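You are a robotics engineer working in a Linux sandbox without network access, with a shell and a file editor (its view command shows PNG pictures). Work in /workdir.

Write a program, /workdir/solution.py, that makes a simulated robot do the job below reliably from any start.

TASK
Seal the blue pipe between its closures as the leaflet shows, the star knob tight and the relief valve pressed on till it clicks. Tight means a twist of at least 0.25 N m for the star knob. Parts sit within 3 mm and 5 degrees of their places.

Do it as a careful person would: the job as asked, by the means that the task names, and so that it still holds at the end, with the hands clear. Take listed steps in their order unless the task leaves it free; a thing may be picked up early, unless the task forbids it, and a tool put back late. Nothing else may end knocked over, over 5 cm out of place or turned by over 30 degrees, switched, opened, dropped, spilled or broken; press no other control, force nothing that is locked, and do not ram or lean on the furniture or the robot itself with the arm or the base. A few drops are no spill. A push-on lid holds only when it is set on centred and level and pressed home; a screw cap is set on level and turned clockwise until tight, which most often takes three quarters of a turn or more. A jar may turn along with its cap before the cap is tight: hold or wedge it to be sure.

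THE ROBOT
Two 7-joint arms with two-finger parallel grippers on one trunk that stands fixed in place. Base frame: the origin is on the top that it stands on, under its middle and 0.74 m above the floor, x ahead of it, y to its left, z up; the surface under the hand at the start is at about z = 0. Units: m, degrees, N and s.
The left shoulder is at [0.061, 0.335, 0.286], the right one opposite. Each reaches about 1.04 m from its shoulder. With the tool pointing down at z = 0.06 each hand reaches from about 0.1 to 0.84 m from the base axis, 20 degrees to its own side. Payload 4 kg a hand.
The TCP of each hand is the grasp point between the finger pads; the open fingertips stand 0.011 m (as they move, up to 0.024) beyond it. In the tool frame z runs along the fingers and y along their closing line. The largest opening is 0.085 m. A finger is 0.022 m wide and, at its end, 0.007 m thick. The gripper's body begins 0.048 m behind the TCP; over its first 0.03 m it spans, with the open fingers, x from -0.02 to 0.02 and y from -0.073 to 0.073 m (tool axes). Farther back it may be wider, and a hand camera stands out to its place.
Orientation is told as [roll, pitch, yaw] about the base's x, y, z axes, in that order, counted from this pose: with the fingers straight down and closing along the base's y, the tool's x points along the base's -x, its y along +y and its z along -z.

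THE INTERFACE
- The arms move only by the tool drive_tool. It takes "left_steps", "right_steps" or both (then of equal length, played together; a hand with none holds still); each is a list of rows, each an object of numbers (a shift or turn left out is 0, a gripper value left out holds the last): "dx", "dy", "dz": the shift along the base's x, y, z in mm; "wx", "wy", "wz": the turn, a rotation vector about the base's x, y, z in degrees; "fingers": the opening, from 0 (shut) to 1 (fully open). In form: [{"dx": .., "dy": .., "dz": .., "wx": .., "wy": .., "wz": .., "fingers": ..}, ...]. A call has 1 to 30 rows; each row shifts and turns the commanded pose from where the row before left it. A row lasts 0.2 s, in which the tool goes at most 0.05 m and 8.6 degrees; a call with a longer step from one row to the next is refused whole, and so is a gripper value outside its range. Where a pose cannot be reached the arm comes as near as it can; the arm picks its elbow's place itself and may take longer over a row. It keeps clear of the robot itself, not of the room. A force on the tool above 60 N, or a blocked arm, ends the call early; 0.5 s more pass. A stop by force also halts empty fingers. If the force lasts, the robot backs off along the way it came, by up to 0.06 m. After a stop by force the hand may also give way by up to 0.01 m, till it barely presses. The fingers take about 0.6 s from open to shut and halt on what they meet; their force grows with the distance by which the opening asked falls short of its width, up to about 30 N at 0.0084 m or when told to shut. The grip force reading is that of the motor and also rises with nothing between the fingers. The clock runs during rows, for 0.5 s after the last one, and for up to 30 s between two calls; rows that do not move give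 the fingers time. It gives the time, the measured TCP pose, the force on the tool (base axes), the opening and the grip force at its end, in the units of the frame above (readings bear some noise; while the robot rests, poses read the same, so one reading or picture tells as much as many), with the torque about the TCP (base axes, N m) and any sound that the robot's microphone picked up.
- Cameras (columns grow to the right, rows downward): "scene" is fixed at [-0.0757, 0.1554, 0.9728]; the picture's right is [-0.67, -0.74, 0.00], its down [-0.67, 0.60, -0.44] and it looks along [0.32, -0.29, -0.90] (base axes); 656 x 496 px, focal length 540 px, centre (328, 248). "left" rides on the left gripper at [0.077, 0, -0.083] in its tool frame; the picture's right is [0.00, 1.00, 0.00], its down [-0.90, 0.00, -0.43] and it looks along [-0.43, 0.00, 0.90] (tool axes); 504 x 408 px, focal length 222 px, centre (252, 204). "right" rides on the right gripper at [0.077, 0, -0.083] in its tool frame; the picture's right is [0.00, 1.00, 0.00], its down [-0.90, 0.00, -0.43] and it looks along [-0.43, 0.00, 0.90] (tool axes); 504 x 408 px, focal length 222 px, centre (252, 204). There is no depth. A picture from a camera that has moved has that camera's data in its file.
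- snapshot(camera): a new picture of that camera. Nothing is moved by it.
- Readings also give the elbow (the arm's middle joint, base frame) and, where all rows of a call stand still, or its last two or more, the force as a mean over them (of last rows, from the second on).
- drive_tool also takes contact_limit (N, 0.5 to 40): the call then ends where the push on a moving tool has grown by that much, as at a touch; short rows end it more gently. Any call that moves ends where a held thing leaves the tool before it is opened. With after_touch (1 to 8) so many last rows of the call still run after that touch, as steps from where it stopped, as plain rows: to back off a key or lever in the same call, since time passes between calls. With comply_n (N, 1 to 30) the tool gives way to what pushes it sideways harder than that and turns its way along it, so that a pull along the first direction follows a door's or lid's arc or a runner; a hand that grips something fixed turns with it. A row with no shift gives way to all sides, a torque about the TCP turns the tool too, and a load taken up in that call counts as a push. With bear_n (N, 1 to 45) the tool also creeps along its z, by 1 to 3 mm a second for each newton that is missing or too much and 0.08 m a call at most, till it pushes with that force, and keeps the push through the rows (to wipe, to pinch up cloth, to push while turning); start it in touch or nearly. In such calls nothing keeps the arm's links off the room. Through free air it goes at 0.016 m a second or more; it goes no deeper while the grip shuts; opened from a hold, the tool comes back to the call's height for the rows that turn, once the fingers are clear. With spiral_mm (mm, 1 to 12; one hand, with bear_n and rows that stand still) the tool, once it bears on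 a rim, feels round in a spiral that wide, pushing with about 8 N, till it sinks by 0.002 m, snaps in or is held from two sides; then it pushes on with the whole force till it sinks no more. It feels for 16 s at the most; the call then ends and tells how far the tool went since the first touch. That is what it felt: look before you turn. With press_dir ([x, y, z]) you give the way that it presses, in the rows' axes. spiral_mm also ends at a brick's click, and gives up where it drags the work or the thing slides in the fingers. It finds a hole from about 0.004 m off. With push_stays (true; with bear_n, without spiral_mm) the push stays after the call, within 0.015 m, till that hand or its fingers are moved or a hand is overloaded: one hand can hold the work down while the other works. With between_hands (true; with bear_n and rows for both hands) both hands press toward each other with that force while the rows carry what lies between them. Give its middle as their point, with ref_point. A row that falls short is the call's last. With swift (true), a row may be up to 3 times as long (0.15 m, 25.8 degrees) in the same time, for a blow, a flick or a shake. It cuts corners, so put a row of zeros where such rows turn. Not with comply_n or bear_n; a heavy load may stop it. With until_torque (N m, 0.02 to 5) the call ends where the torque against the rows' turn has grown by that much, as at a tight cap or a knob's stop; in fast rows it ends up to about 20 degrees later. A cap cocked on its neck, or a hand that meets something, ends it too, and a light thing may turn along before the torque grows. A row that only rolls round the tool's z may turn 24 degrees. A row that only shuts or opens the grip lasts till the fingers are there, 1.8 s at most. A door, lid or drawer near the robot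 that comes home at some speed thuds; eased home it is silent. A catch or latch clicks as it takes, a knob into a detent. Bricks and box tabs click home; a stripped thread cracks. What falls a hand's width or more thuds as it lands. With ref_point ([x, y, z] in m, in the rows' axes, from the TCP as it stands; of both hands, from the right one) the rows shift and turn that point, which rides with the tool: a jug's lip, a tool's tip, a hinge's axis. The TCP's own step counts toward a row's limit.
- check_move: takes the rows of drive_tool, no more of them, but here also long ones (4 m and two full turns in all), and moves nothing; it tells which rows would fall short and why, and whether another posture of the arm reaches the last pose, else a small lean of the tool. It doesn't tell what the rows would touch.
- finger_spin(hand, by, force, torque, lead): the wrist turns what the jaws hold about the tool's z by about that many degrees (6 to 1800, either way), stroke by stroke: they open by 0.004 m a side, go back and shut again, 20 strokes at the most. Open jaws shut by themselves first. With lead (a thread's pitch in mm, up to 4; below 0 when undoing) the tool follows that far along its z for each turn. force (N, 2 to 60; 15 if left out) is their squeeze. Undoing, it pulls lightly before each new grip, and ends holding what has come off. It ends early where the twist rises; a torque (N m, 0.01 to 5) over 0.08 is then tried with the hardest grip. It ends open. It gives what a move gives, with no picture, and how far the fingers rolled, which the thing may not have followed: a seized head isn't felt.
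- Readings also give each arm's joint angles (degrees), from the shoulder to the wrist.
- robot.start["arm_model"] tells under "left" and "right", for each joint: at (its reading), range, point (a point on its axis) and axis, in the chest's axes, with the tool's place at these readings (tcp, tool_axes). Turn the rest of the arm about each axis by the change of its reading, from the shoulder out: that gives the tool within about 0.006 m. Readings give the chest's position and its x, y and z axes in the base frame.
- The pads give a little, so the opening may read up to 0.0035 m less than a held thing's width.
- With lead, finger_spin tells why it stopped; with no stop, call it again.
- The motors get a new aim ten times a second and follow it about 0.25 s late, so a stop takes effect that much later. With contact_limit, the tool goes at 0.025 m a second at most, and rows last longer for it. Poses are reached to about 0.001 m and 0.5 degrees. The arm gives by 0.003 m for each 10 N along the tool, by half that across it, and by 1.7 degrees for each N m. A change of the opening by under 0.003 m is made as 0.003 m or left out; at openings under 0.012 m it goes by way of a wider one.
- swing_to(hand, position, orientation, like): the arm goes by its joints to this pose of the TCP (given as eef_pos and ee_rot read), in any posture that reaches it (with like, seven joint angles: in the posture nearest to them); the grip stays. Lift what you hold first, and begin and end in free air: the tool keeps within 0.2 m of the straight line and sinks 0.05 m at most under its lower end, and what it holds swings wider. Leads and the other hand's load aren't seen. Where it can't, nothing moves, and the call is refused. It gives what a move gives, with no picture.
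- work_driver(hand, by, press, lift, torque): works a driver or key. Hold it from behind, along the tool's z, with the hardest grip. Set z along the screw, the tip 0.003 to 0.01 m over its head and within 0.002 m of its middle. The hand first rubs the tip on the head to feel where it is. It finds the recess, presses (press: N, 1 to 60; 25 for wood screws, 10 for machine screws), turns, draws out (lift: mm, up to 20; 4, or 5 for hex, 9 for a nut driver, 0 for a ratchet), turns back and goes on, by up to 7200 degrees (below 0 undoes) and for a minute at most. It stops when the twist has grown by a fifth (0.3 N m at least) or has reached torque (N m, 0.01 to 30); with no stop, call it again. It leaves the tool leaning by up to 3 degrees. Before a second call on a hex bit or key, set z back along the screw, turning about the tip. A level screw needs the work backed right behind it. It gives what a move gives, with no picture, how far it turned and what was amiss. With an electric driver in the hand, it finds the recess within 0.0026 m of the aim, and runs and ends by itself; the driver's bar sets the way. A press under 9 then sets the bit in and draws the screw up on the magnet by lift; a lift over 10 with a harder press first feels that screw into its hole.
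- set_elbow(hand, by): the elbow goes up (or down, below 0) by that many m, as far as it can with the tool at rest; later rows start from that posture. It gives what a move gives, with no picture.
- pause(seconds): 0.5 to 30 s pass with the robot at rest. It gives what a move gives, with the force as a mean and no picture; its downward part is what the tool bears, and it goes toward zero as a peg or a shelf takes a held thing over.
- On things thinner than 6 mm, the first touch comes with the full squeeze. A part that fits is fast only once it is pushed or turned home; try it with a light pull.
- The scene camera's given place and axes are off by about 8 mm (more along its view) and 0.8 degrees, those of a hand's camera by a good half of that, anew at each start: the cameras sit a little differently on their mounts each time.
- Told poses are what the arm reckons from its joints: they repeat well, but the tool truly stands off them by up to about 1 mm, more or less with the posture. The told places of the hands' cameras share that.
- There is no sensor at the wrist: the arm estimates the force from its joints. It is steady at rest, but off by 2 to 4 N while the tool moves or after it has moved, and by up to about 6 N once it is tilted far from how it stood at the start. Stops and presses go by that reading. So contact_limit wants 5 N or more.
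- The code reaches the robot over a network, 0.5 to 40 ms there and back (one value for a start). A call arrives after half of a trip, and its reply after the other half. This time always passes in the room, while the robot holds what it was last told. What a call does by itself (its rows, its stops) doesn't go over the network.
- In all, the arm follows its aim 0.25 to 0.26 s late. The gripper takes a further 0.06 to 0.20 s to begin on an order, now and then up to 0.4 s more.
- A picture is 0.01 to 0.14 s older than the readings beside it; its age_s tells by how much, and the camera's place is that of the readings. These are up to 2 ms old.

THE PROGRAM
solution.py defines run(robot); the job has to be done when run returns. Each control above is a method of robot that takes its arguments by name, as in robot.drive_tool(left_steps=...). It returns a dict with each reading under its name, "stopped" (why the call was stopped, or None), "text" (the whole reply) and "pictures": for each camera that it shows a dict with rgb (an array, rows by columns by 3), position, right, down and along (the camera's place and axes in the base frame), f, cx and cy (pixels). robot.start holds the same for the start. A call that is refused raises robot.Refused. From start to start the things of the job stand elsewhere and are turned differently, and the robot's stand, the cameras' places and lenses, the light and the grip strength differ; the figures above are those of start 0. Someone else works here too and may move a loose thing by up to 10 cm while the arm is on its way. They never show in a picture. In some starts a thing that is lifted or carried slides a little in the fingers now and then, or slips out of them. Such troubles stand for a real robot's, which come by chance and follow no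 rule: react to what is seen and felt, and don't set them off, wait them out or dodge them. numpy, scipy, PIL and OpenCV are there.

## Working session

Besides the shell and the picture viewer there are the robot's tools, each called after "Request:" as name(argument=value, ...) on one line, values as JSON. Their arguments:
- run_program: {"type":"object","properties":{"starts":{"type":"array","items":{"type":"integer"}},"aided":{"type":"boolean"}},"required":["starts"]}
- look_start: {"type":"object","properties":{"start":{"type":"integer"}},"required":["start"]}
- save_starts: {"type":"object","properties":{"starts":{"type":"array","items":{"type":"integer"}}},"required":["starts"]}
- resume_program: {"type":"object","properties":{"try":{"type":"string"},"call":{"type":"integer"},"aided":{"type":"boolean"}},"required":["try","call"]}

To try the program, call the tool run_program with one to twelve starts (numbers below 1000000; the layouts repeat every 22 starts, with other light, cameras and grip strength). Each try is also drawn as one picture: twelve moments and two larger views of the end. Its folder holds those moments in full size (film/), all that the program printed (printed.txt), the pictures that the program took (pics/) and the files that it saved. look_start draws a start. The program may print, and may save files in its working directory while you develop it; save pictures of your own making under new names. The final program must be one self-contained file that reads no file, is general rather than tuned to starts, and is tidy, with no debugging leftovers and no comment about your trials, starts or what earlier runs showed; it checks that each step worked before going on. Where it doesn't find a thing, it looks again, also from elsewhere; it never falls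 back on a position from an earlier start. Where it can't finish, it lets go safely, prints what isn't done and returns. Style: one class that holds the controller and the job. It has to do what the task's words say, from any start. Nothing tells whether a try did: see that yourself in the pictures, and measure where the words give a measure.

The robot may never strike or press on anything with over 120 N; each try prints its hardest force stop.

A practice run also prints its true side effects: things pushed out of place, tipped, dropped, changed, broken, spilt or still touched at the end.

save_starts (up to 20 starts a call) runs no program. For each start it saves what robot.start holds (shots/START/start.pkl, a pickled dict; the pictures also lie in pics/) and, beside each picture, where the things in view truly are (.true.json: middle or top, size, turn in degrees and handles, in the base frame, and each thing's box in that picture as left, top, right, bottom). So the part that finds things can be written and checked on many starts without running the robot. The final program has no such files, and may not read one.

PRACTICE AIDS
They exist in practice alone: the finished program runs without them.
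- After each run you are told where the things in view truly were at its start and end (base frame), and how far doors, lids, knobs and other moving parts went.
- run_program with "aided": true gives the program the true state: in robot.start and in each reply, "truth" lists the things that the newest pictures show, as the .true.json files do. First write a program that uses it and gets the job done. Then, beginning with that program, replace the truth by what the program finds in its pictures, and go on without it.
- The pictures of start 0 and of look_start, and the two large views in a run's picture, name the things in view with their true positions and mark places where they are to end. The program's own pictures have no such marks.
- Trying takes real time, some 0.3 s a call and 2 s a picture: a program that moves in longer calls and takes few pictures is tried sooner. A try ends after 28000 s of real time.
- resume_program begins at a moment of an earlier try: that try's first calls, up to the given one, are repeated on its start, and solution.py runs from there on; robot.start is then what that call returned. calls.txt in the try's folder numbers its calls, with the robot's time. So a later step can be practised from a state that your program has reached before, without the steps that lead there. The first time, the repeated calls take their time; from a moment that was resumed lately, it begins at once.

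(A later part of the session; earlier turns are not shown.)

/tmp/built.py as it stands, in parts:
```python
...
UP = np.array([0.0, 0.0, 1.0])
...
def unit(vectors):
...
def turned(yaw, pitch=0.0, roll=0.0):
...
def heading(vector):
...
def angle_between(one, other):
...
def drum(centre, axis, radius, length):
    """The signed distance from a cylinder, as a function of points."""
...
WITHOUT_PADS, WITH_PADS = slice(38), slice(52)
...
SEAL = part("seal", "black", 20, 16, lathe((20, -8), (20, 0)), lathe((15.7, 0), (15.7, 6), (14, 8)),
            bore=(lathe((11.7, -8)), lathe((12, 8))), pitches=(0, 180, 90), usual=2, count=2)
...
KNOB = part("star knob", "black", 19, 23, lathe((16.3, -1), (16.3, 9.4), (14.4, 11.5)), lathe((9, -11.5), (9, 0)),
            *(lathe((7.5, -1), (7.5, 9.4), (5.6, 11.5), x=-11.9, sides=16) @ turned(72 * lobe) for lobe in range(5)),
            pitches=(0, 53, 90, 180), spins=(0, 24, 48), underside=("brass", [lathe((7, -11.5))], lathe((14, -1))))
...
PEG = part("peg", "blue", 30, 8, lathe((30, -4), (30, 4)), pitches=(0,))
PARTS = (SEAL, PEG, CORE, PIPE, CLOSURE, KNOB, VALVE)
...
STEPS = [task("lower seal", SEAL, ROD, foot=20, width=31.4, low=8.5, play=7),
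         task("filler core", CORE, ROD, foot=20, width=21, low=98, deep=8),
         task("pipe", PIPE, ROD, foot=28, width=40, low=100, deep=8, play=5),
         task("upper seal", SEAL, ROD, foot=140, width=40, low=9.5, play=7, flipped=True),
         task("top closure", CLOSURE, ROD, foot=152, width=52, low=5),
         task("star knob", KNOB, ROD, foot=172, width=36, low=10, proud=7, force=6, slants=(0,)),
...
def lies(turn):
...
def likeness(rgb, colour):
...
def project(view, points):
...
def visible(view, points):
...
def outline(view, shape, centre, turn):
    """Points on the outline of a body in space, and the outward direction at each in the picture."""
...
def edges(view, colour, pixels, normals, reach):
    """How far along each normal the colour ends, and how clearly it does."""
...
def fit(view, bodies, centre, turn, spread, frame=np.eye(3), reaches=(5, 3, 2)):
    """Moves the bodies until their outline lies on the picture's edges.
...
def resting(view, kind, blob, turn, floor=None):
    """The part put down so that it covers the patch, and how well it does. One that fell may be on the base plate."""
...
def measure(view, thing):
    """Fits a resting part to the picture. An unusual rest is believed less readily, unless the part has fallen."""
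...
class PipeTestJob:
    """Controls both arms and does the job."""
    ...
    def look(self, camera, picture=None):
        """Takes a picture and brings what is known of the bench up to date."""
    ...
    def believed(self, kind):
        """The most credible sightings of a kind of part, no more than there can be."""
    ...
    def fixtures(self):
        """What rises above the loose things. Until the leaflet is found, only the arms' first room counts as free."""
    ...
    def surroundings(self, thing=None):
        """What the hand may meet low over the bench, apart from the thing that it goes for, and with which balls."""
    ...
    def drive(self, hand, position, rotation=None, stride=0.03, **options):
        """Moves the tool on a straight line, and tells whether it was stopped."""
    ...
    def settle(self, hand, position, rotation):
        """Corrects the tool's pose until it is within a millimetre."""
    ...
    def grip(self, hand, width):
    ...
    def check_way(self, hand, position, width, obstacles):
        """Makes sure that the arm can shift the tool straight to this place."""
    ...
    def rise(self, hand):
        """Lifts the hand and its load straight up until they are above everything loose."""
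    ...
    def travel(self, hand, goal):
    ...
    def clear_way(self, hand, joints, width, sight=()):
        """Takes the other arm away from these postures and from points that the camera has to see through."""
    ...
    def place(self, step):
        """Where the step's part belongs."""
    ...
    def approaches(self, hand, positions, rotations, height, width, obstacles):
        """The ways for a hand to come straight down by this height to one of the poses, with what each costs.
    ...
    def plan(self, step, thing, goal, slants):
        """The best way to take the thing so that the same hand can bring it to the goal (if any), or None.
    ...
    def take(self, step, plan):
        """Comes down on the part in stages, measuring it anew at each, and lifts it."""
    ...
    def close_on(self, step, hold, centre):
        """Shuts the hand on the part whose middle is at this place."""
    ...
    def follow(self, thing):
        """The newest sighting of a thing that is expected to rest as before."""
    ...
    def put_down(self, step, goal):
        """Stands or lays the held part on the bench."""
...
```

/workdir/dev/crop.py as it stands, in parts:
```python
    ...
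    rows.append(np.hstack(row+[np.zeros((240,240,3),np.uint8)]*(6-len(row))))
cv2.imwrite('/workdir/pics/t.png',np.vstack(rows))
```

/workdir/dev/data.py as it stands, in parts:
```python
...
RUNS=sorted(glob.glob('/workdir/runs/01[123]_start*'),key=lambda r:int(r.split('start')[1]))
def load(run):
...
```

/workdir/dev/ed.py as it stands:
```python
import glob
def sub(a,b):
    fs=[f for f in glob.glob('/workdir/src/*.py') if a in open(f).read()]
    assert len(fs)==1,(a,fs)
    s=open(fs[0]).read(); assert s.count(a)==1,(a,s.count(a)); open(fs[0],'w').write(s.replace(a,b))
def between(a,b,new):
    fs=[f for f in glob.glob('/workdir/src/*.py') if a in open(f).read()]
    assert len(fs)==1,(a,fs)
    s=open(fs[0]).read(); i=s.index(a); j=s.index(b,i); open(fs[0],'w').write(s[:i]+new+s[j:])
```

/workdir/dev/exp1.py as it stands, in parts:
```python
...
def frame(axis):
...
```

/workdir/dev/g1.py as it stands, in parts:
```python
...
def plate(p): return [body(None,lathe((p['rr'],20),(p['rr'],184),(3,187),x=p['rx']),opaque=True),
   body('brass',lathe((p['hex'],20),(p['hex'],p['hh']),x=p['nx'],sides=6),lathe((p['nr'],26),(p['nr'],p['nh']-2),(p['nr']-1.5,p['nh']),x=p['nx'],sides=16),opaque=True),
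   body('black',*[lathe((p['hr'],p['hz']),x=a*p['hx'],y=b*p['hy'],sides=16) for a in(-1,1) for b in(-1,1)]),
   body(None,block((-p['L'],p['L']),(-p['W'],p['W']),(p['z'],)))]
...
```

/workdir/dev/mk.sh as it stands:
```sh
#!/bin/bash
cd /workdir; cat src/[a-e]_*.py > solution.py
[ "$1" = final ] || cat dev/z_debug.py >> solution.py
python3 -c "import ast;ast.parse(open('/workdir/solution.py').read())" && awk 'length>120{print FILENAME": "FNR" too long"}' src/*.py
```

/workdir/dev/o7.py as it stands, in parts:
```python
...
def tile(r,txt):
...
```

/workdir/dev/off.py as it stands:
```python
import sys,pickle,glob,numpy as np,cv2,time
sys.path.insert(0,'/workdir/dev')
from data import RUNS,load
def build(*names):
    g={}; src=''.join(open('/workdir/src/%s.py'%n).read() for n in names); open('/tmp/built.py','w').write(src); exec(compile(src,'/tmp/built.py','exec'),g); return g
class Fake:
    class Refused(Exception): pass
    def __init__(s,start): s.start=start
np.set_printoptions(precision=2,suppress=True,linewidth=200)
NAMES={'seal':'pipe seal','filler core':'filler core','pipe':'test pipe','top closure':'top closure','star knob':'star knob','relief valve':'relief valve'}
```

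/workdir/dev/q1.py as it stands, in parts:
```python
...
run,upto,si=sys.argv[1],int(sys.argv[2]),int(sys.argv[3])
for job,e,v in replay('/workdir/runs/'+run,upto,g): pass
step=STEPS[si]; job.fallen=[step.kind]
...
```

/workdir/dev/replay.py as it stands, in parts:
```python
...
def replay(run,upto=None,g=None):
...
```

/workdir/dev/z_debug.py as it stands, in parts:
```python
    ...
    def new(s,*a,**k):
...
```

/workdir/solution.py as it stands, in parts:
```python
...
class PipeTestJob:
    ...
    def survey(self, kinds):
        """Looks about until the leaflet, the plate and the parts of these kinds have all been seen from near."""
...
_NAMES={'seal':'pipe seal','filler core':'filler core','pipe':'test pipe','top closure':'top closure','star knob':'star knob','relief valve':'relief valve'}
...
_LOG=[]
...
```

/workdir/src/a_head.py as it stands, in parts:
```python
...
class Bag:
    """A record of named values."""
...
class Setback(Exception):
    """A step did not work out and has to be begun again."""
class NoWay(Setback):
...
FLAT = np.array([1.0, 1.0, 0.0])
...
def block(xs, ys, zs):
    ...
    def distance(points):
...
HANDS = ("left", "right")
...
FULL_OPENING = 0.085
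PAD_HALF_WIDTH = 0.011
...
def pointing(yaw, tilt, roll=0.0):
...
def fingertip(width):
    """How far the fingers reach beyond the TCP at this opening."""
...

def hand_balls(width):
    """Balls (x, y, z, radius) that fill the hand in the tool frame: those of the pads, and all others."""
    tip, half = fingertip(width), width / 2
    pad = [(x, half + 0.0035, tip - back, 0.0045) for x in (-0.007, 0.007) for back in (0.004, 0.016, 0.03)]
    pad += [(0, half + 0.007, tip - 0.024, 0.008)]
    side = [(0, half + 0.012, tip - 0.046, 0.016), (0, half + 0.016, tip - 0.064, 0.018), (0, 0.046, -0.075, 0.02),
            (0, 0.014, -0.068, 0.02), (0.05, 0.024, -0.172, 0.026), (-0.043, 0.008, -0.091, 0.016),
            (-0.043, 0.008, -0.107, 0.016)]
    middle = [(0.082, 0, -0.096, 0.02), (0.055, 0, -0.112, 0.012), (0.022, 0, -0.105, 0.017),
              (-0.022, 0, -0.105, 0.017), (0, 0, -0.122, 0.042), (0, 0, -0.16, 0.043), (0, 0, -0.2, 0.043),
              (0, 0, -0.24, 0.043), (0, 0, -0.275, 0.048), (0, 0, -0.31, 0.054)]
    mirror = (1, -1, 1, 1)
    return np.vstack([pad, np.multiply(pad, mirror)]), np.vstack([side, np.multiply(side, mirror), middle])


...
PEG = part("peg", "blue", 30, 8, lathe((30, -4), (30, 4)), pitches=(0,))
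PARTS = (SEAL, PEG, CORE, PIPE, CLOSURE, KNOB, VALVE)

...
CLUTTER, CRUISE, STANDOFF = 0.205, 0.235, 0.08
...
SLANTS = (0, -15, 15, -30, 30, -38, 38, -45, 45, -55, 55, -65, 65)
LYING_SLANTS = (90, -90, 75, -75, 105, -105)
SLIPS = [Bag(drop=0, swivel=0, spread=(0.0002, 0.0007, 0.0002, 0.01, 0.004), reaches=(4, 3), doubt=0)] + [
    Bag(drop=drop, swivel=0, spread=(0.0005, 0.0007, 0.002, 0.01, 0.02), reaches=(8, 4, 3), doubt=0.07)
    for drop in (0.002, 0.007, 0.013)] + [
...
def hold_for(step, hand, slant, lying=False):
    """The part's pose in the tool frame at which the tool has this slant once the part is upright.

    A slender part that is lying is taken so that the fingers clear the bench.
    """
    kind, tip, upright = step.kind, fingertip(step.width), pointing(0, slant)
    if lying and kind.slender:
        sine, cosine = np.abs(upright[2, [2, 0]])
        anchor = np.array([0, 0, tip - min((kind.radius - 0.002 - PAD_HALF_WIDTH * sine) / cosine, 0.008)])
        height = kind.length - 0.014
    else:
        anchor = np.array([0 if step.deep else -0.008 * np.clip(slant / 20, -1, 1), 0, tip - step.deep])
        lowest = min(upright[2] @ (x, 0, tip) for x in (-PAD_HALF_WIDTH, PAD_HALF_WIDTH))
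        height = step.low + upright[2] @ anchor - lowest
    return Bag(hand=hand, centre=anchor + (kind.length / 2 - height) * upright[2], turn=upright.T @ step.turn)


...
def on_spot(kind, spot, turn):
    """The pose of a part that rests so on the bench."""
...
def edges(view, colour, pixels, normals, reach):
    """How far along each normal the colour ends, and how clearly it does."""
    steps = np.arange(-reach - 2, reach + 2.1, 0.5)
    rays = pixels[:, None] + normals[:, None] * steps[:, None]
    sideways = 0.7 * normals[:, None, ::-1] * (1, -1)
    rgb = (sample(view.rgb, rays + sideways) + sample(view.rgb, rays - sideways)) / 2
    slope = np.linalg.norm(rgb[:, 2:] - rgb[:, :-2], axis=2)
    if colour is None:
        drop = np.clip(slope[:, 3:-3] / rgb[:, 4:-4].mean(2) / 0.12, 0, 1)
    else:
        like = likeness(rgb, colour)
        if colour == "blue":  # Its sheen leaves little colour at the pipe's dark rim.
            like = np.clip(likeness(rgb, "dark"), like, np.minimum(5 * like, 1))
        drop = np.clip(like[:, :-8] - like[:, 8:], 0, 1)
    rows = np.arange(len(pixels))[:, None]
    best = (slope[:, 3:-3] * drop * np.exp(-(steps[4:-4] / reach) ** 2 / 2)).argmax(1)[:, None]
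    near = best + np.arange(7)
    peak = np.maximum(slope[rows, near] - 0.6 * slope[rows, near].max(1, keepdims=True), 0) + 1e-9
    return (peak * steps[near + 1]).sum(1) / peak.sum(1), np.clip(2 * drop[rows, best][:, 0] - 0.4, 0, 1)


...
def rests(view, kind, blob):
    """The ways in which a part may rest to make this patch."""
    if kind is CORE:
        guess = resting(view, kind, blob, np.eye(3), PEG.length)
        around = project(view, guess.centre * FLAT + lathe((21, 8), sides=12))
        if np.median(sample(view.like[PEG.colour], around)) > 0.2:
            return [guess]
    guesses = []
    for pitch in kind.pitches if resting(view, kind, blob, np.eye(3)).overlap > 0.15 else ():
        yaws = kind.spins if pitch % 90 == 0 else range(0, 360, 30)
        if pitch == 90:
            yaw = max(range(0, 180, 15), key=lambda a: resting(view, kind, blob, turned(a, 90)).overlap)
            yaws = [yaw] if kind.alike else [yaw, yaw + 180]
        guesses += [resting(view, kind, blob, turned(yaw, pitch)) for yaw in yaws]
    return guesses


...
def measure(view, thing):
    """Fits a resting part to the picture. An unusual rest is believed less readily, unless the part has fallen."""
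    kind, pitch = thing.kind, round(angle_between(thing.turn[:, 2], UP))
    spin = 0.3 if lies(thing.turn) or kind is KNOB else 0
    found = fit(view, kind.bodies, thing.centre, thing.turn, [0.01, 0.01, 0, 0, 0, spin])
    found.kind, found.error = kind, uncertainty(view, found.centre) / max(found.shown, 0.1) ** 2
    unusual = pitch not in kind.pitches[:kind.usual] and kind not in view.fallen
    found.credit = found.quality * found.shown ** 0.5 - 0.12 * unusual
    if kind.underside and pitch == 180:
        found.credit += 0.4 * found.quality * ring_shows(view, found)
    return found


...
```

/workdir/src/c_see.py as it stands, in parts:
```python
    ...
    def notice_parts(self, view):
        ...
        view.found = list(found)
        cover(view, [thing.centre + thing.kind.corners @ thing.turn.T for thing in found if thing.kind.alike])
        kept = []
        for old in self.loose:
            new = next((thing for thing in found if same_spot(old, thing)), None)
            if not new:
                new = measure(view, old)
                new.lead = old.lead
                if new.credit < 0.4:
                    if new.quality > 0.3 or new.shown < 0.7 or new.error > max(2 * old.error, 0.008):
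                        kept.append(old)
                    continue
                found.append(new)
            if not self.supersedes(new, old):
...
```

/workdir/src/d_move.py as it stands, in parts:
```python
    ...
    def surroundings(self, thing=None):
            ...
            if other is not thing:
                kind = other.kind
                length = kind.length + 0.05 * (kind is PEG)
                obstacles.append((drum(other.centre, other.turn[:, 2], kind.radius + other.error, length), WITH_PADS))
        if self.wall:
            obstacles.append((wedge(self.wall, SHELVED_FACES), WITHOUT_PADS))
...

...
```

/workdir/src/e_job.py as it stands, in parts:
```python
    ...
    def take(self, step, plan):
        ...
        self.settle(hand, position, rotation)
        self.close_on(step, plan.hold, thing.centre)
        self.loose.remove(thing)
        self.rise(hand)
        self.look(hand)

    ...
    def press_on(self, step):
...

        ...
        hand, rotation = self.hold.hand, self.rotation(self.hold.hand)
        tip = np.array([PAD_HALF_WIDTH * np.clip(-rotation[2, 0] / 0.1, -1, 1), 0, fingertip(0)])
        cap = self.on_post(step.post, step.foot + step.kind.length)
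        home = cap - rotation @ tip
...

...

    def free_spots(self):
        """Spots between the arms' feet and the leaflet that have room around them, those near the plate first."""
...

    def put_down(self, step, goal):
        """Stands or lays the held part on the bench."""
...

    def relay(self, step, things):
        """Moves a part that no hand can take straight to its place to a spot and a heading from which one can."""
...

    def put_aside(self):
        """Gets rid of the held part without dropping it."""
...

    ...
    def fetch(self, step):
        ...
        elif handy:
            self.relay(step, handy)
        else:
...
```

```bash
cd /workdir/dev; python3 - <<'E'
from ed import *
sub('''            like = np.clip(likeness(rgb, "dark"), like, np.minimum(5 * like, 1))
''','''            like = np.clip(likeness(rgb, "dark"), like, np.minimum(5 * like, 1))
        if colour == "black":  # The star knob has a hub of brass.
            like = np.maximum(like, likeness(rgb, "brass"))
''')
sub('''    spin = 0.3 if lies(thing.turn) or kind is KNOB else 0
    found = fit(view, kind.bodies, thing.centre, thing.turn, [0.01, 0.01, 0, 0, 0, spin])
''','''    roll, spin = 0.5 * (kind is KNOB and pitch == 90), 0.3 * (kind is KNOB or lies(thing.turn))
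    found = fit(view, kind.bodies, thing.centre, thing.turn, [0.01, 0.01, 0, roll, 0, spin],
                turned(heading(thing.turn[:, 2])))
''')
E
cat > q2.py <<'E'
from replay import *
g=build('a_head','b_robot','c_see','d_move','e_job'); globals().update(g)
run,a,b,name=sys.argv[1],int(sys.argv[2]),int(sys.argv[3]),sys.argv[4]
for job,e,v in replay('/workdir/runs/'+run,b,g):
    kind=[k for k in PARTS if name in k.name][0]
    if e['n']>=a-1: job.fallen=[kind]
    if e['n']>=a:
        T=[x for x in e['truth'] or [] if name in x['name']]
        print(e['n'],e['cam'],[('*' if getattr(t,'view',0) is v else '')+'p%d c%.2f l%.2f %s'%(angle_between(t.turn[:,2],UP),t.credit,t.lead,min([1000*(t.centre-x['centre']) for x in T],key=np.linalg.norm,default='')) for t in job.loose if t.kind is kind])
E
python3 q2.py 026_start30 78 110 knob
```

```text
78 scene ['*p52 c0.59 l0.07 [92.51 21.07 16.21]']
79 left ['*p90 c0.60 l0.11 [ 2.63  0.27 -0.97]']
80 right ['*p89 c0.65 l0.15 [ 2.89  1.2  -0.97]']
81 right ['*p90 c0.51 l0.15 [ 2.35  0.33 -0.97]']
82 right ['p90 c0.51 l0.15 [ 2.35  0.33 -0.97]']
83 scene ['*p90 c0.51 l0.15 [ 2.35  0.33 -0.97]']
84 right ['*p90 c0.61 l0.15 [ 2.04 -0.45 -0.97]']
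85 right ['*p90 c0.44 l0.15 [ 2.78 -0.17 -0.97]']
86 right ['p90 c0.44 l0.15 [ 2.78 -0.17 -0.97]']
87 scene ['*p90 c0.44 l0.15 [ 2.78 -0.17 -0.97]']
88 right ['*p89 c0.66 l0.15 [ 3.28  0.35 -0.97]']
89 right ['*p89 c0.46 l0.15 [ 2.37  0.2  -0.97]']
90 right ['p89 c0.46 l0.15 [ 2.37  0.2  -0.97]']
91 scene ['*p89 c0.46 l0.15 [ 2.37  0.2  -0.97]']
92 right ['*p90 c0.70 l0.15 [ 1.25  0.44 -0.97]']
93 right ['*p89 c0.58 l0.15 [ 2.89  1.21 -0.97]']
94 right ['*p89 c0.44 l0.15 [ 1.3   0.81 -0.97]']
95 right ['p89 c0.44 l0.15 [ 1.3   0.81 -0.97]']
96 scene ['*p89 c0.44 l0.15 [ 1.3   0.81 -0.97]']
97 right ['*p92 c0.62 l0.15 [ 2.06 -0.76 -0.97]']
98 right ['*p89 c0.64 l0.15 [ 2.93  0.93 -0.97]']
99 right ['*p89 c0.67 l0.15 [ 2.16  0.49 -0.97]']
100 right ['*p92 c0.53 l0.15 [ 1.83  0.24 -0.97]']
101 right ['p92 c0.53 l0.15 [ 1.83  0.24 -0.97]']
102 scene ['*p92 c0.53 l0.15 [ 1.83  0.24 -0.97]']
103 right ['*p92 c0.53 l0.15 [ 1.83  0.24 -0.97]']
104 right ['p92 c0.53 l0.15 [ 1.83  0.24 -0.97]']
105 right []
106 scene ['*p90 c0.59 l0.00 [-4.   16.96 -0.97]']
107 right ['*p89 c0.60 l0.09 [-1.43  6.48 -0.97]']
108 right ['*p89 c0.59 l0.05 [ 4.01  0.97 -0.97]']
109 right ['*p89 c0.52 l0.15 [ 0.85  0.29 -0.97]']
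110 right ['*p89 c0.46 l0.15 [ 1.87 -0.07 -0.97]']
```

```bash
cd /workdir/dev; cat > q3.py <<'E'
from replay import *
g=build('a_head','b_robot','c_see','d_move','e_job'); globals().update(g)
run,name=sys.argv[1],sys.argv[2]; ns=list(map(int,sys.argv[3].split(','))); tiles=[]
kind=[k for k in PARTS if name in k.name][0]; last=None
for job,e,v in replay('/workdir/runs/'+run,max(ns),g):
    if e['n']>=min(ns)-3: job.fallen=[kind]
    ts=[t for t in job.loose if t.kind is kind]
    if ts: last=ts[0]
    if e['n'] in ns:
        t=measure(v,last); c=project(v,t.centre); r=0.04/np.linalg.norm(t.centre-v.origin)*v.focal; s=240/r
        M=np.array([[s,0,240-c[0]*s],[0,s,240-c[1]*s]]); im=cv2.warpAffine(e['pic']['rgb'][...,::-1],M,(480,480),flags=cv2.INTER_CUBIC); im=(255*(im/255.)**.6).astype(np.uint8)
        for sh in kind.bodies:
            p,n=outline(v,sh,t.centre,t.turn); px=project(v,p); gp,tr=edges(v,sh.colour,px,n,2)
            for q,k,w,vis in zip(px,gp,tr,visible(v,p)): cv2.circle(im,tuple(np.int32(M@[*q,1]).tolist()),2,(255,0,0) if not vis else (0,int(255*w),int(255*(1-w))),-1)
        cv2.putText(im,'%d q%.2f s%.2f'%(e['n'],t.quality,t.shown),(3,14),0,.5,(0,0,255)); tiles.append(im)
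cv2.imwrite('/workdir/pics/t.png',np.hstack(tiles))
E
python3 q3.py 026_start30 knob 81,82,95
```

```text
(no output)
```

View /workdir/pics/t.png

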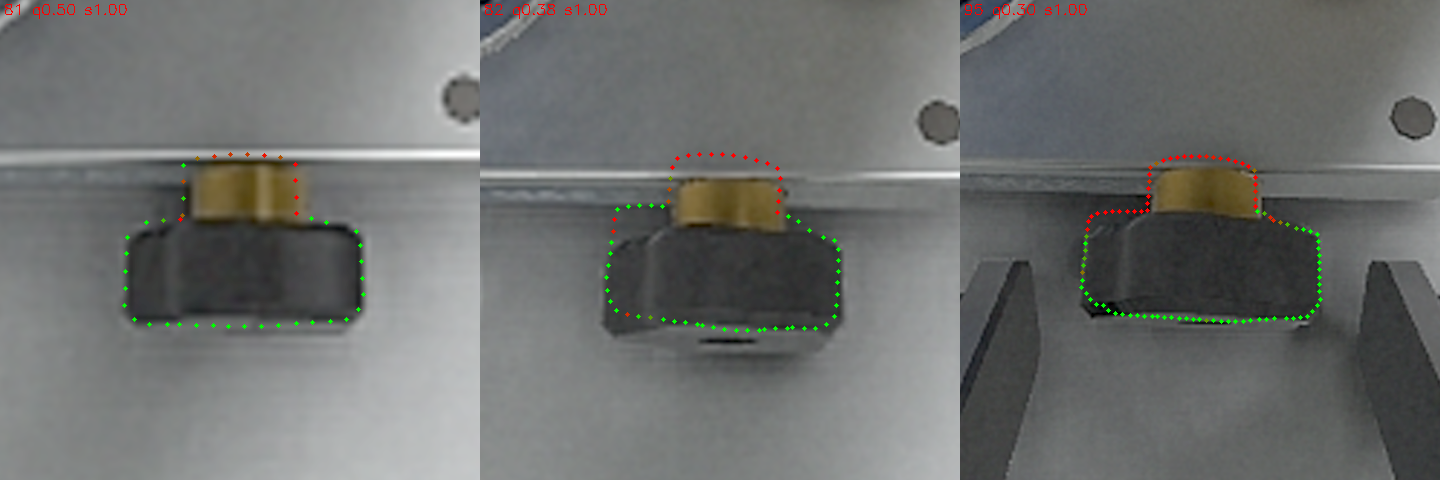

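```bash
cd /workdir/dev; python3 - <<'E'
from ed import *
sub('''        yaws = kind.spins if pitch % 90 == 0 else range(0, 360, 30)
''','''        yaws = range(0, 360, 30) if pitch % 90 else [0]
''')
sub('''        guesses += [resting(view, kind, blob, turned(yaw, pitch)) for yaw in yaws]
''','''        guesses += [resting(view, kind, blob, turned(yaw, pitch) @ turned(spin))
                    for yaw, spin in product(yaws, kind.spins)]
''')
sub('''                if new.credit < 0.4:
''','''                if new.credit < (0.28 if old.kind in self.fallen and new.shown > 0.9 else 0.4):
''')
sub('''        self.close_on(step, plan.hold, thing.centre)
        self.loose.remove(thing)
''','''        self.loose.remove(thing)
        self.close_on(step, plan.hold, thing.centre)
''')
sub('''                kind = other.kind
                length = kind.length + 0.05 * (kind is PEG)
                obstacles.append((drum(other.centre, other.turn[:, 2], kind.radius + other.error, length), WITH_PADS))
''','''                sizes = [(other.kind.radius, other.kind.length)] + [PIN] * (other.kind is PEG)
                obstacles += [(drum(other.centre, other.turn[:, 2], radius + other.error, length), WITH_PADS)
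                              for radius, length in sizes]
''')
sub('''PARTS = (SEAL''','''PIN = (0.005, 0.058)
PARTS = (SEAL''')
E
python3 q2.py 026_start30 78 110 knob; python3 crop.py 026_start28 "peg:60,62,64,66,70,71"
```

```text
78 scene ['*p52 c0.59 l0.07 [92.51 21.07 16.21]']
79 left ['*p86 c0.63 l0.04 [5.01 1.23 1.01]']
80 right ['*p89 c0.70 l0.15 [0.97 0.46 1.01]']
81 right ['*p90 c0.52 l0.15 [1.46 0.12 1.01]']
82 right ['*p89 c0.37 l0.15 [ 1.97 -2.68  1.01]']
83 scene ['*p89 c0.37 l0.15 [ 1.97 -2.68  1.01]']
84 right ['*p89 c0.69 l0.15 [ 1.68 -0.56  1.01]']
85 right ['*p89 c0.49 l0.15 [ 1.55 -0.21  1.01]']
86 right ['*p90 c0.35 l0.15 [ 3.16 -1.84  1.01]']
87 scene ['*p90 c0.35 l0.15 [ 3.16 -1.84  1.01]']
88 right ['*p90 c0.66 l0.15 [2.94 0.24 1.01]']
89 right ['*p90 c0.46 l0.15 [2.66 0.46 1.01]']
90 right ['*p90 c0.34 l0.15 [ 2.76 -2.01  1.01]']
91 scene ['*p90 c0.34 l0.15 [ 2.76 -2.01  1.01]']
92 right ['*p90 c0.70 l0.15 [ 1.25  0.44 -0.97]']
93 right ['*p90 c0.64 l0.15 [2.93 1.31 1.01]']
94 right ['*p91 c0.56 l0.15 [0.78 0.7  1.01]']
95 right ['*p91 c0.32 l0.15 [ 0.85 -1.1   1.01]']
96 scene ['*p91 c0.32 l0.15 [ 0.85 -1.1   1.01]']
97 right ['*p52 c0.56 l0.06 [-1.64  2.75 -2.21]']
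98 right ['*p88 c0.69 l0.10 [ 0.22 -0.43  1.01]']
99 right ['*p90 c0.68 l0.15 [1.81 0.48 1.01]']
100 right ['*p91 c0.57 l0.15 [1.15 0.11 1.01]']
101 right ['*p91 c0.34 l0.15 [ 1.   -1.15  1.01]']
102 scene ['*p91 c0.34 l0.15 [ 1.   -1.15  1.01]']
103 right ['*p91 c0.34 l0.15 [ 1.   -1.15  1.01]']
104 right ['p91 c0.34 l0.15 [ 1.   -1.15  1.01]']
105 right ['*p91 c0.40 l0.15 [0.55 1.54 1.01]']
106 scene ['*p91 c0.40 l0.15 [0.55 1.54 1.01]']
107 right ['*p90 c0.75 l0.15 [-0.23  2.79  1.01]']
108 right ['*p88 c0.60 l0.15 [2.09 0.11 1.01]']
109 right ['*p89 c0.58 l0.15 [ 0.09 -0.09  1.01]']
110 right ['*p89 c0.54 l0.15 [ 1.18 -0.26  1.01]']
```

View /workdir/pics/t.png

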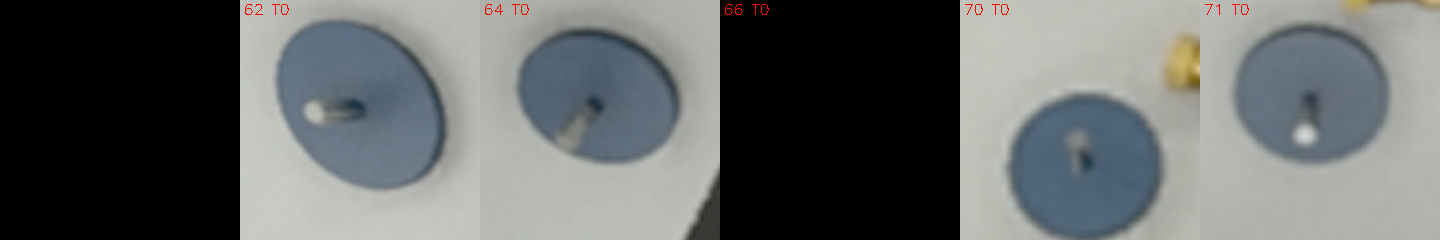

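```bash
cd /workdir/dev; python3 - <<'E'
from ed import *
between('''    def free_spots(self):''','''    def put_down''','''    def room(self, spots, thing=None):
        """How far each spot on the bench is from everything but this thing."""
        feet = [drum(foot * FLAT, UP, 0.06, 1) for foot in (UP, *(arm.shoulder for arm in self.arms.values()))]
        distances = [distance for distance, _ in self.surroundings(thing)[1:]] + self.fixtures() + feet
        return np.min([distance(spots) for distance in distances], 0)

    def free_spots(self):
        """Spots between the arms' feet and the leaflet that have room around them, those near the plate first."""
        front = self.leaflet.centre + block((-210, 210), 0, 0) @ self.leaflet.turn.T
        corners = np.vstack([front] + [arm.shoulder * FLAT for arm in self.arms.values()])
        spots = self.random.dirichlet([0.6] * 4, 300) @ corners
        room = self.room(spots)
        order = np.argsort(np.linalg.norm(spots - self.plate.centre, axis=1) - 2 * np.minimum(room, 0.1))
        chosen = []
        for spot in spots[order][room[order] > 0.06]:
            if all(np.linalg.norm(spot - other) > 0.07 for other in chosen):
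                chosen.append(spot)
        return chosen

''')
between('''    def relay(self''','''    def put_aside''','''    def roll_out(self, thing):
        """Rolls a lying part under the shut fingertips, away from whatever it lies against."""
        axis, obstacles, options = thing.turn[:, 2], self.surroundings(thing), []
        way = max(np.cross(axis, [UP, -UP]), key=lambda way: self.room(thing.centre + 0.02 * way, thing))
        rotations = pointing(heading(axis) + np.repeat([0, 180], 5), np.tile(np.linspace(-40, 40, 5), 2))
        for hand, along in product(HANDS, np.array([-0.3, 0, 0.3]) * thing.kind.length * thing.kind.slender):
            above = along * axis - 0.004 * way + (thing.kind.radius + 0.01) * UP
            positions = thing.centre + above - fingertip(0) * rotations[:, :, 2]
            options += [Bag(hand=hand, above=above, **vars(option))
                        for option in self.approaches(hand, positions, rotations, CRUISE, 0, obstacles)]
        if not options:
            raise Setback("no hand gets to the %s" % thing.kind.name)
        best = min(options, key=lambda option: option.cost)
        hand, rotation = best.hand, best.rotation
        self.clear_way(hand, best.path[[0, -1]], FULL_OPENING)
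        self.grip(hand, 0.04)
        self.travel(hand, best.path[-1])
        for height in (0.12, 0.05):
            self.look(hand)
            thing = self.follow(thing)
            position = thing.centre + best.above - fingertip(0) * rotation[:, 2]
            self.check_way(hand, position, 0, obstacles)
            self.drive(hand, position + height * UP, rotation)
        self.grip(hand, 0)
        for start in (position, position + 0.011 * way):
            self.settle(hand, start, rotation)
            self.drive(hand, start - 0.012 * UP, stride=0.002, contact_limit=5)
            self.drive(hand, self.position(hand) + 0.022 * way, stride=0.002)
            self.drive(hand, self.position(hand) + 0.012 * UP, stride=0.003)
        self.rise(hand)
        self.grip(hand, FULL_OPENING)
        self.look(hand)

    def relay(self, step, thing):
        """Moves a part that no hand can take straight to its place to a spot and a heading from which one can."""
        lying = lies(thing.turn) and step.kind.slender
        slants, turns = (LYING_SLANTS, turned(np.arange(0, 360, 30), 90)) if lying else (SLANTS, [step.turn])
        for spot in self.free_spots()[:12] if self.plan(step, thing, None, slants) else ():
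            options = []
            for goal in (on_spot(step.kind, spot, turn) for turn in turns):
                plan = self.plan(step, thing, goal, slants)
                onward = plan and self.plan(step, goal, self.place(step), step.slants)
                options += [(plan.cost + 2 * onward.cost, plan, goal)] if onward else []
            if options:
                _, plan, goal = min(options, key=lambda option: option[0])
                self.take(step, plan)
                self.put_down(step, goal)
                return
        if not lies(thing.turn):
            raise Setback("no hand can take the %s" % step.name)
        self.roll_out(thing)

''')
sub('''            self.relay(step, handy)''','''            self.relay(step, handy[self.failures % len(handy)])''')
sub('''        anchor = np.array([0, 0, tip - min((kind.radius - 0.002 - PAD_HALF_WIDTH * sine) / cosine, 0.008)])
''','''        anchor = np.array([0, 0, tip - min((kind.radius - 0.002 - PAD_HALF_WIDTH * sine) / cosine, 0.008)])
''')
E
grep -n "def hold_for" -A18 ../src/a_head.py; cat data.py
```

```text
245:def hold_for(step, hand, slant, lying=False):
246-    """The part's pose in the tool frame at which the tool has this slant once the part is upright.
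247-
248-    A slender part that is lying is taken so that the fingers clear the bench.
249-    """
250-    kind, tip, upright = step.kind, fingertip(step.width), pointing(0, slant)
251-    if lying and kind.slender:
252-        sine, cosine = np.abs(upright[2, [2, 0]])
253-        anchor = np.array([0, 0, tip - min((kind.radius - 0.002 - PAD_HALF_WIDTH * sine) / cosine, 0.008)])
254-        height = kind.length - 0.014
255-    else:
256-        anchor = np.array([0 if step.deep else -0.008 * np.clip(slant / 20, -1, 1), 0, tip - step.deep])
257-        lowest = min(upright[2] @ (x, 0, tip) for x in (-PAD_HALF_WIDTH, PAD_HALF_WIDTH))
258-        height = step.low + upright[2] @ anchor - lowest
259-    return Bag(hand=hand, centre=anchor + (kind.length / 2 - height) * upright[2], turn=upright.T @ step.turn)
260-
261-
262-def stances(thing, top, slant):
263-    """The tool's rotations for taking a thing whose top points this way with such a slant.
import pickle,glob,cv2,numpy as np,os
RUNS=sorted(glob.glob('/workdir/runs/01[123]_start*'),key=lambda r:int(r.split('start')[1]))
def load(run):
    L=pickle.load(open(run+'/log.pkl','rb')); fs=sorted(glob.glob(run+'/pics/*.png'))
    fs=[run+'/pics/000_%s.png'%c for c in('scene','left','right')]+[f for f in fs if '/000_' not in f]
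    assert len(fs)==len(L['log']),(run,len(fs),len(L['log']))
    for e,f in zip(L['log'],fs):
        assert f.endswith(e['cam']+'.png'); e['file']=f
        e['pic']={k:(v if v is None or v.ndim else v.item()) for k,v in e['pic'].items()}; e['pic']['rgb']=cv2.imread(f)[...,::-1].copy()
    L['n']=int(run.split('start')[1])
    if L['n'] in(2,20):
        L['log']=[e for e in L['log'] if e['state']['time_s']<22]
    L['start']['pictures']={e['cam']:e['pic'] for e in L['log'][:3]}
    return L
import fitgrip as fg
from scipy.spatial.transform import Rotation as Rot
def cam(L,e):
    c=dict(e['pic']); c['cx']-=.5;c['cy']-=.5
    if e['cam']=='scene': return c
    d=pickle.load(open('/workdir/dev/cal.pkl','rb'))[L['n'],e['cam']]; A=np.array([c['right'],c['down'],c['along']]); T=A.T@fg.A0
    c['position']=np.array(e['state'][e['cam']+'_eef_pos'])+T@(fg.C0+d[:3]-[-.0002,0,.0004])
    c['right'],c['down'],c['along']=Rot.from_rotvec(d[3:6]).as_matrix()@A@(T@Rot.from_rotvec([0,np.radians(.12),0]).as_matrix()@T.T).T
    return c
```

```bash
cd /workdir/dev; cat > q4.py <<'E'
from off import *
import os
globals().update(build('a_head','b_robot','c_see','d_move','e_job'))
class Done(Exception): pass
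def cached(run):
    f='/tmp/world_%s.pkl'%os.path.basename(run)
    L=load(run); job=PipeTestJob(Fake(L['start']))
    if not os.path.exists(f):
        for e in L['log']:
            job.state=e['state']; job.look(e['cam'],e['pic'])
        strip=lambda b:b and {k:(v.name if k=='kind' else v) for k,v in vars(b).items() if k not in('view','blob')}
        pickle.dump((job.state,strip(job.plate),strip(job.leaflet),strip(job.wall),[strip(t) for t in job.loose],{h:(m.origin,m.axes) for h,m in job.mounts.items()}),open(f,'wb'))
    job.state,p,l,w,loose,m=pickle.load(open(f,'rb')); K={k.name:k for k in PARTS}
    job.plate,job.leaflet,job.wall=(x and Bag(**x) for x in(p,l,w)); job.loose=[Bag(**{**t,'kind':K[t['kind']]}) for t in loose]
    for h in m: job.mounts[h].origin,job.mounts[h].axes=m[h]
    return job,L['n']
if __name__=='__main__':
  rng=np.random.default_rng(int(sys.argv[1])+10)
  for run in RUNS[int(sys.argv[1])::2]:
    job,n=cached(run); out=[]
    if not job.plate: continue
    def take(step,plan): raise Done('take')
    job.take=take
    def cw(*a): raise Done('roll')
    job.clear_way=cw
    for step in STEPS:
        things=[t for t in job.believed(step.kind) if step.kind.alike or t.turn[2]@step.turn[2]>-.5]
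        if not things: job.seated.append(step); continue
        old=things[0]; job.loose.remove(old)
        for rep in range(2 if step.kind.slender else 1):
            for _ in range(100):
                yaw=rng.uniform(0,360); turn=turned(yaw,90); spot=old.centre*FLAT+rng.normal(size=3)*FLAT*.04
                pts=lambda s:s+np.linspace(-1,1,5)[:,None]*turn[:,2]*step.kind.length/2+step.kind.radius*UP
                if job.room(pts(spot)).min()>step.kind.radius-.005: break
            d=np.cross(turn[:,2],UP)
            for _ in range(int(rng.exponential(.08)/.003)):
                if job.room(pts(spot+.003*d)).min()<step.kind.radius-.005 or (spot+.003*d)[0]<-.05: break
                spot=spot+.003*d
            th=on_spot(step.kind,spot,turn); th.error=.002; job.loose.append(th); t=time.time()
            if job.plan(step,th,job.place(step),step.slants): r='direct'
            else:
                try: job.relay(step,th)
                except Done as e: r='relay' if str(e)=='take' else 'ROLL'+('+' if job.plan(step,th,None,LYING_SLANTS if step.kind.slender else SLANTS) else '')
                except Setback as e: r='NONE'
            job.loose.remove(th)
            out.append('%s:%s'%(step.name.split()[-1],r)+('(%.0fs)'%(time.time()-t) if time.time()-t>5 else '')+('%s y%.0f r%.0f'%((1000*spot[:2]).round(),yaw,1000*(job.room(pts(spot)).min()-step.kind.radius)) if r[0].isupper() else ''))
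        job.seated.append(step)
    print(n,' '.join(out),flush=True)
E
export OMP_NUM_THREADS=1 OPENBLAS_NUM_THREADS=1; (timeout 560 python3 q4.py 0 > /tmp/a0 2>&1 & timeout 560 python3 q4.py 1 > /tmp/a1 2>&1; wait); cat /tmp/a0 /tmp/a1
```

```text
0 seal:ROLL[ 76. -60.] y344 r-2 core:relay(16s) core:ROLL[300. 119.] y50 r-4 pipe:direct pipe:direct seal:ROLL[ 204. -131.] y54 r44 closure:direct knob:ROLL[330. -87.] y158 r27 valve:relay(8s) valve:direct
2 seal:NONE[124. 222.] y98 r-3 core:relay(14s) core:relay(9s) pipe:direct pipe:direct seal:direct closure:ROLL[  50. -244.] y40 r-4 knob:ROLL[ -10. -206.] y267 r54 valve:relay valve:ROLL[ 173. -285.] y140 r42
4 seal:direct core:direct core:direct pipe:direct pipe:ROLL[127. 291.] y241 r-2 seal:ROLL[  -4. -208.] y132 r50 closure:direct knob:relay valve:relay(8s) valve:direct
7 seal:NONE[ 41. -67.] y197 r-3 core:direct core:NONE[66. 20.] y302 r-3 pipe:direct pipe:direct seal:NONE[  10. -239.] y221 r23 closure:direct knob:ROLL[ 319. -321.] y52 r12 valve:direct valve:NONE[ 156. -317.] y252 r8
9 seal:direct core:direct core:direct pipe:relay(12s) pipe:direct seal:ROLL[ -29. -148.] y266 r63 closure:direct knob:relay valve:ROLL[ 370. -156.] y107 r-3 valve:direct
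11 seal:ROLL[ -49. -201.] y285 r82 core:direct core:direct pipe:direct pipe:direct seal:ROLL[  74. -251.] y313 r-4 closure:direct knob:relay valve:direct valve:relay(7s)
13 seal:NONE[ 96. 463.] y299 r39 core:direct core:direct pipe:direct pipe:direct seal:ROLL[142. 202.] y339 r11 closure:direct knob:relay valve:direct valve:direct
15 seal:ROLL[ 66. 447.] y304 r31 core:direct core:direct pipe:direct pipe:direct seal:direct closure:NONE[43. 71.] y325 r-3 knob:relay valve:direct valve:relay(9s)
17 seal:ROLL[-54. 362.] y289 r34 core:direct core:direct pipe:direct pipe:direct seal:ROLL[169. -22.] y340 r63 closure:ROLL[ -50. -193.] y332 r80 knob:NONE[69. 48.] y359 r-4 valve:relay(6s) valve:direct
19 seal:NONE[116. 384.] y331 r-4 core:direct core:direct pipe:direct pipe:direct seal:NONE[ 24. 246.] y342 r11 closure:ROLL[75. 72.] y317 r17 knob:relay valve:direct valve:direct
21 seal:NONE[159. 259.] y149 r-4 core:ROLL[229. 300.] y307 r-5 core:direct pipe:direct pipe:ROLL+[ 97. 119.] y43 r-4 seal:ROLL[ 78. -79.] y198 r28 closure:ROLL[-123. -206.] y335 r125 knob:ROLL[ 313. -178.] y85 r80 valve:direct valve:direct
1 seal:ROLL[226. 276.] y46 r7 core:direct core:ROLL[231. 276.] y199 r-5 pipe:direct pipe:ROLL[196. 355.] y12 r-4 seal:ROLL[114. -69.] y251 r29 closure:direct knob:relay valve:direct valve:direct
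3 seal:direct core:relay(12s) core:ROLL[152. -87.] y58 r-4 pipe:direct pipe:direct seal:direct closure:direct knob:ROLL[ 348. -385.] y259 r-3 valve:direct valve:relay(6s)
5 seal:ROLL[-47. 168.] y264 r87 core:relay(12s) core:direct pipe:direct pipe:direct seal:NONE[ 47. -73.] y195 r5 closure:direct knob:ROLL[ 367. -120.] y57 r62 valve:relay(5s) valve:direct
8 seal:direct core:direct core:relay(14s) pipe:ROLL[ 64. 255.] y176 r-5 pipe:direct seal:direct closure:ROLL[ 160. -298.] y189 r-2 knob:relay valve:ROLL[ 222. -232.] y131 r-3 valve:relay(7s)
10 seal:direct core:direct core:direct pipe:direct pipe:relay(14s) seal:direct closure:direct knob:ROLL[ 375. -297.] y257 r-3 valve:direct valve:direct
12 seal:ROLL[-49. 103.] y255 r28 core:direct core:ROLL[251. 328.] y343 r8 pipe:direct pipe:direct seal:ROLL[171. -29.] y171 r-3 closure:ROLL[  30. -247.] y57 r-3 knob:relay valve:NONE[ 420. -137.] y164 r-4 valve:relay(5s)
14 seal:ROLL[39. 98.] y207 r20 core:relay(12s) core:relay(12s) pipe:direct pipe:relay(8s) seal:ROLL[ 75. -95.] y61 r37 closure:ROLL[  21. -214.] y314 r28 knob:relay valve:relay(6s) valve:direct
16 seal:ROLL[ 180. -193.] y211 r34 core:ROLL+[ -20. -213.] y110 r-3 core:direct pipe:direct pipe:direct seal:direct closure:direct knob:ROLL[ 21. 102.] y305 r18 valve:relay(5s) valve:ROLL+[270. 350.] y140 r127
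18 seal:NONE[ 164. -366.] y220 r26 core:direct core:relay(9s) pipe:direct pipe:direct seal:direct closure:direct knob:relay valve:direct valve:direct
20 seal:NONE[ 79. -31.] y215 r1 core:direct core:direct pipe:direct pipe:direct seal:NONE[  48. -251.] y33 r-3 closure:direct knob:ROLL[ 169. -345.] y135 r22 valve:direct valve:direct
28 seal:ROLL[ 90. 218.] y160 r32 core:direct core:direct pipe:direct pipe:relay(10s) seal:ROLL[136.  -8.] y325 r16 closure:direct knob:ROLL[ 173. -158.] y270 r101 valve:direct valve:direct
```

```bash
cd /workdir/dev; python3 - <<'E'
from ed import *
between('''    def roll_out(self''','''    def put_aside''','''    def nudge(self, step, thing):
        """Drags the shut fingertips over a lying part to where it has room. A slender one rolls, a short one tips."""
        kind, obstacles, options = step.kind, self.surroundings(thing), []
        top = unit(thing.turn @ step.turn[2] * FLAT)
        ways = np.cross(top, [UP, -UP]) if kind.slender else np.array([top, -top])
        way = ways[(np.minimum(self.room(thing.centre + 0.02 * ways, thing), 0.06) - 0.01 * ways @ top).argmax()]
        corners = kind.corners @ thing.turn.T
        crest = corners[corners[:, 2] > corners[:, 2].max() - 0.0015].mean(0)
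        rotations = pointing(*(x.ravel() for x in np.meshgrid(heading(way) + np.arange(0, 360, 45), NUDGING_TILTS)))
        toes = np.array([rotation @ toe(rotation, 0.007) for rotation in rotations])
        for hand, along in product(HANDS, {0, 0.3 * kind.slender, -0.3 * kind.slender}):
            above = crest + along * kind.length * top - 0.004 * way + 0.01 * UP
            options += [Bag(hand=hand, above=above, **vars(option)) for option in
                        self.approaches(hand, thing.centre + above - toes, rotations, CRUISE, 0, obstacles)]
        if not options:
            raise Setback("no hand gets to the %s" % step.name)
        best = min(options, key=lambda option: option.cost + angle_between(option.rotation[:, 2], -UP) / 30)
        hand, rotation = best.hand, best.rotation
        self.clear_way(hand, best.path[[0, -1]], FULL_OPENING)
        self.grip(hand, FULL_OPENING)
        self.travel(hand, best.path[-1])
        for height, width in ((0.1, FULL_OPENING), (0, 0)):
            self.look(hand)
            thing = self.follow(thing)
            position = thing.centre + best.above - rotation @ toe(rotation, 0.007)
            self.grip(hand, width)
            self.check_way(hand, position + height * UP, width, obstacles)
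            self.drive(hand, position + height * UP, rotation)
        for start in (position, position + 0.011 * way)[:1 + kind.slender]:
            self.settle(hand, start, rotation)
            self.drive(hand, start - 0.013 * UP, stride=0.002, contact_limit=5)
            self.drive(hand, self.position(hand) + (0.022 if kind.slender else 0.035) * way, stride=0.002)
            self.drive(hand, self.position(hand) + 0.012 * UP, stride=0.003)
        self.loose.remove(thing)
        self.search_around = thing.centre
        self.rise(hand)
        self.grip(hand, FULL_OPENING)
        self.look(hand)

    def relay(self, step, thing):
        """Moves a part that no hand can take straight to its place, if possible to where one can."""
        lying, options = lies(thing.turn) and step.kind.slender, []
        slants, turns = (LYING_SLANTS, turned(np.arange(0, 360, 30), 90)) if lying else (SLANTS, [step.turn])
        for spot in self.free_spots()[:12] if self.plan(step, thing, None, slants) else ():
            for goal in (on_spot(step.kind, spot, turn) for turn in turns):
                plan = self.plan(step, thing, goal, slants)
                if plan:
                    onward = self.plan(step, goal, self.place(step), step.slants)
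                    cost = 2 * onward.cost if onward else 100 + 10 * self.random.random()
                    options.append(Bag(cost=plan.cost + cost, plan=plan, goal=goal, onward=onward))
            if any(option.onward for option in options):
                break
        if options:
            best = min(options, key=lambda option: option.cost)
            self.take(step, best.plan)
            self.put_down(step, best.goal)
        elif lies(thing.turn):
            self.nudge(step, thing)
        else:
            raise Setback("no hand can take the %s" % step.name)

''')
sub('''        tip = np.array([PAD_HALF_WIDTH * np.clip(-rotation[2, 0] / 0.1, -1, 1), 0, fingertip(0)])
        cap =''','''        tip = toe(rotation, PAD_HALF_WIDTH)
        cap =''')
sub('''def hand_balls(width):''','''def toe(rotation, half_width):
    """The lowest point of the shut fingers, in the tool frame."""
    return np.array([half_width * np.clip(-rotation[2, 0] / 0.1, -1, 1), 0, fingertip(0)])


def hand_balls(width):''')
sub('''LYING_SLANTS = (90, -90, 75, -75, 105, -105)
''','''LYING_SLANTS = (90, -90, 75, -75, 105, -105)
NUDGING_TILTS = (0, -20, 20, -40, 40)
''')
E
export OMP_NUM_THREADS=1 OPENBLAS_NUM_THREADS=1; (timeout 560 python3 q4.py 0 > /tmp/a0 2>&1 & timeout 560 python3 q4.py 1 > /tmp/a1 2>&1; wait); cat /tmp/a0 /tmp/a1 | tr ' ' '\n' | grep -o "^[a-z]*:[A-Za-z+]*" | sort | uniq -c | tr '\n' ' '; grep -ho "[a-z]*:NONE[^r]*r[-0-9]*\|Error.*" /tmp/a0 /tmp/a1
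```

```text
      8 closure:ROLL      14 closure:direct       1 core:NONE       5 core:ROLL      28 core:direct      10 core:relay       1 knob:NONE      10 knob:ROLL      11 knob:relay       3 pipe:ROLL       1 pipe:ROLL+      36 pipe:direct       4 pipe:relay       3 seal:NONE      29 seal:ROLL      12 seal:direct       1 valve:NONE       4 valve:ROLL      26 valve:direct      13 valve:relay seal:NONE[124. 222.] y98 r-3
core:NONE[66. 20.] y302 r-3
knob:NONE[69. 48.] y359 r-4
valve:NONE[ 420. -137.] y164 r-4
seal:NONE[ 79. -31.] y215 r1
seal:NONE[  48. -251.] y33 r-3
```

```bash
cd /workdir/dev; cat > z_edge.py <<'E'

# ---- test: lay each part on its side, then nudge it
_DONE=set()
_old_fetch=PipeTestJob.fetch
def _tr(s,step,what): print('  TRUTH',what,[(x['name'],x['centre'],x.get('tilt')) for x in _LOG[-1]['truth'] or [] if x['name']==_NAMES[step.kind.name]])
def _fetch(s,step):
    if step.name not in _DONE:
        _DONE.add(step.name); s.survey([step.kind])
        things=[t for t in s.believed(step.kind) if step.kind.alike or t.turn[2]@step.turn[2]>-.5]
        if things and not lies(things[0].turn):
            for spot,yaw in product(s.free_spots()[:6],range(0,360,45)):
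                goal=on_spot(step.kind,spot,turned(yaw,90)); plan=s.plan(step,things[0],goal,(55,-55) if not step.kind.slender else (65,-65,55,-55))
                if plan:
                    s.take(step,plan); s.put_down(step,goal); s.fallen.append(step.kind); break
            else: print('  TRUTH no way to lay it')
        s.survey([step.kind]); things=[t for t in s.believed(step.kind) if lies(t.turn)]
        _tr(s,step,'before')
        if things:
            s.nudge(step,things[0]); s.survey([step.kind]); _tr(s,step,'after')
    _old_fetch(s,step)
PipeTestJob.fetch=_fetch
E
./mk.sh; cat z_edge.py >> ../solution.py
```

```text
(no output)
```

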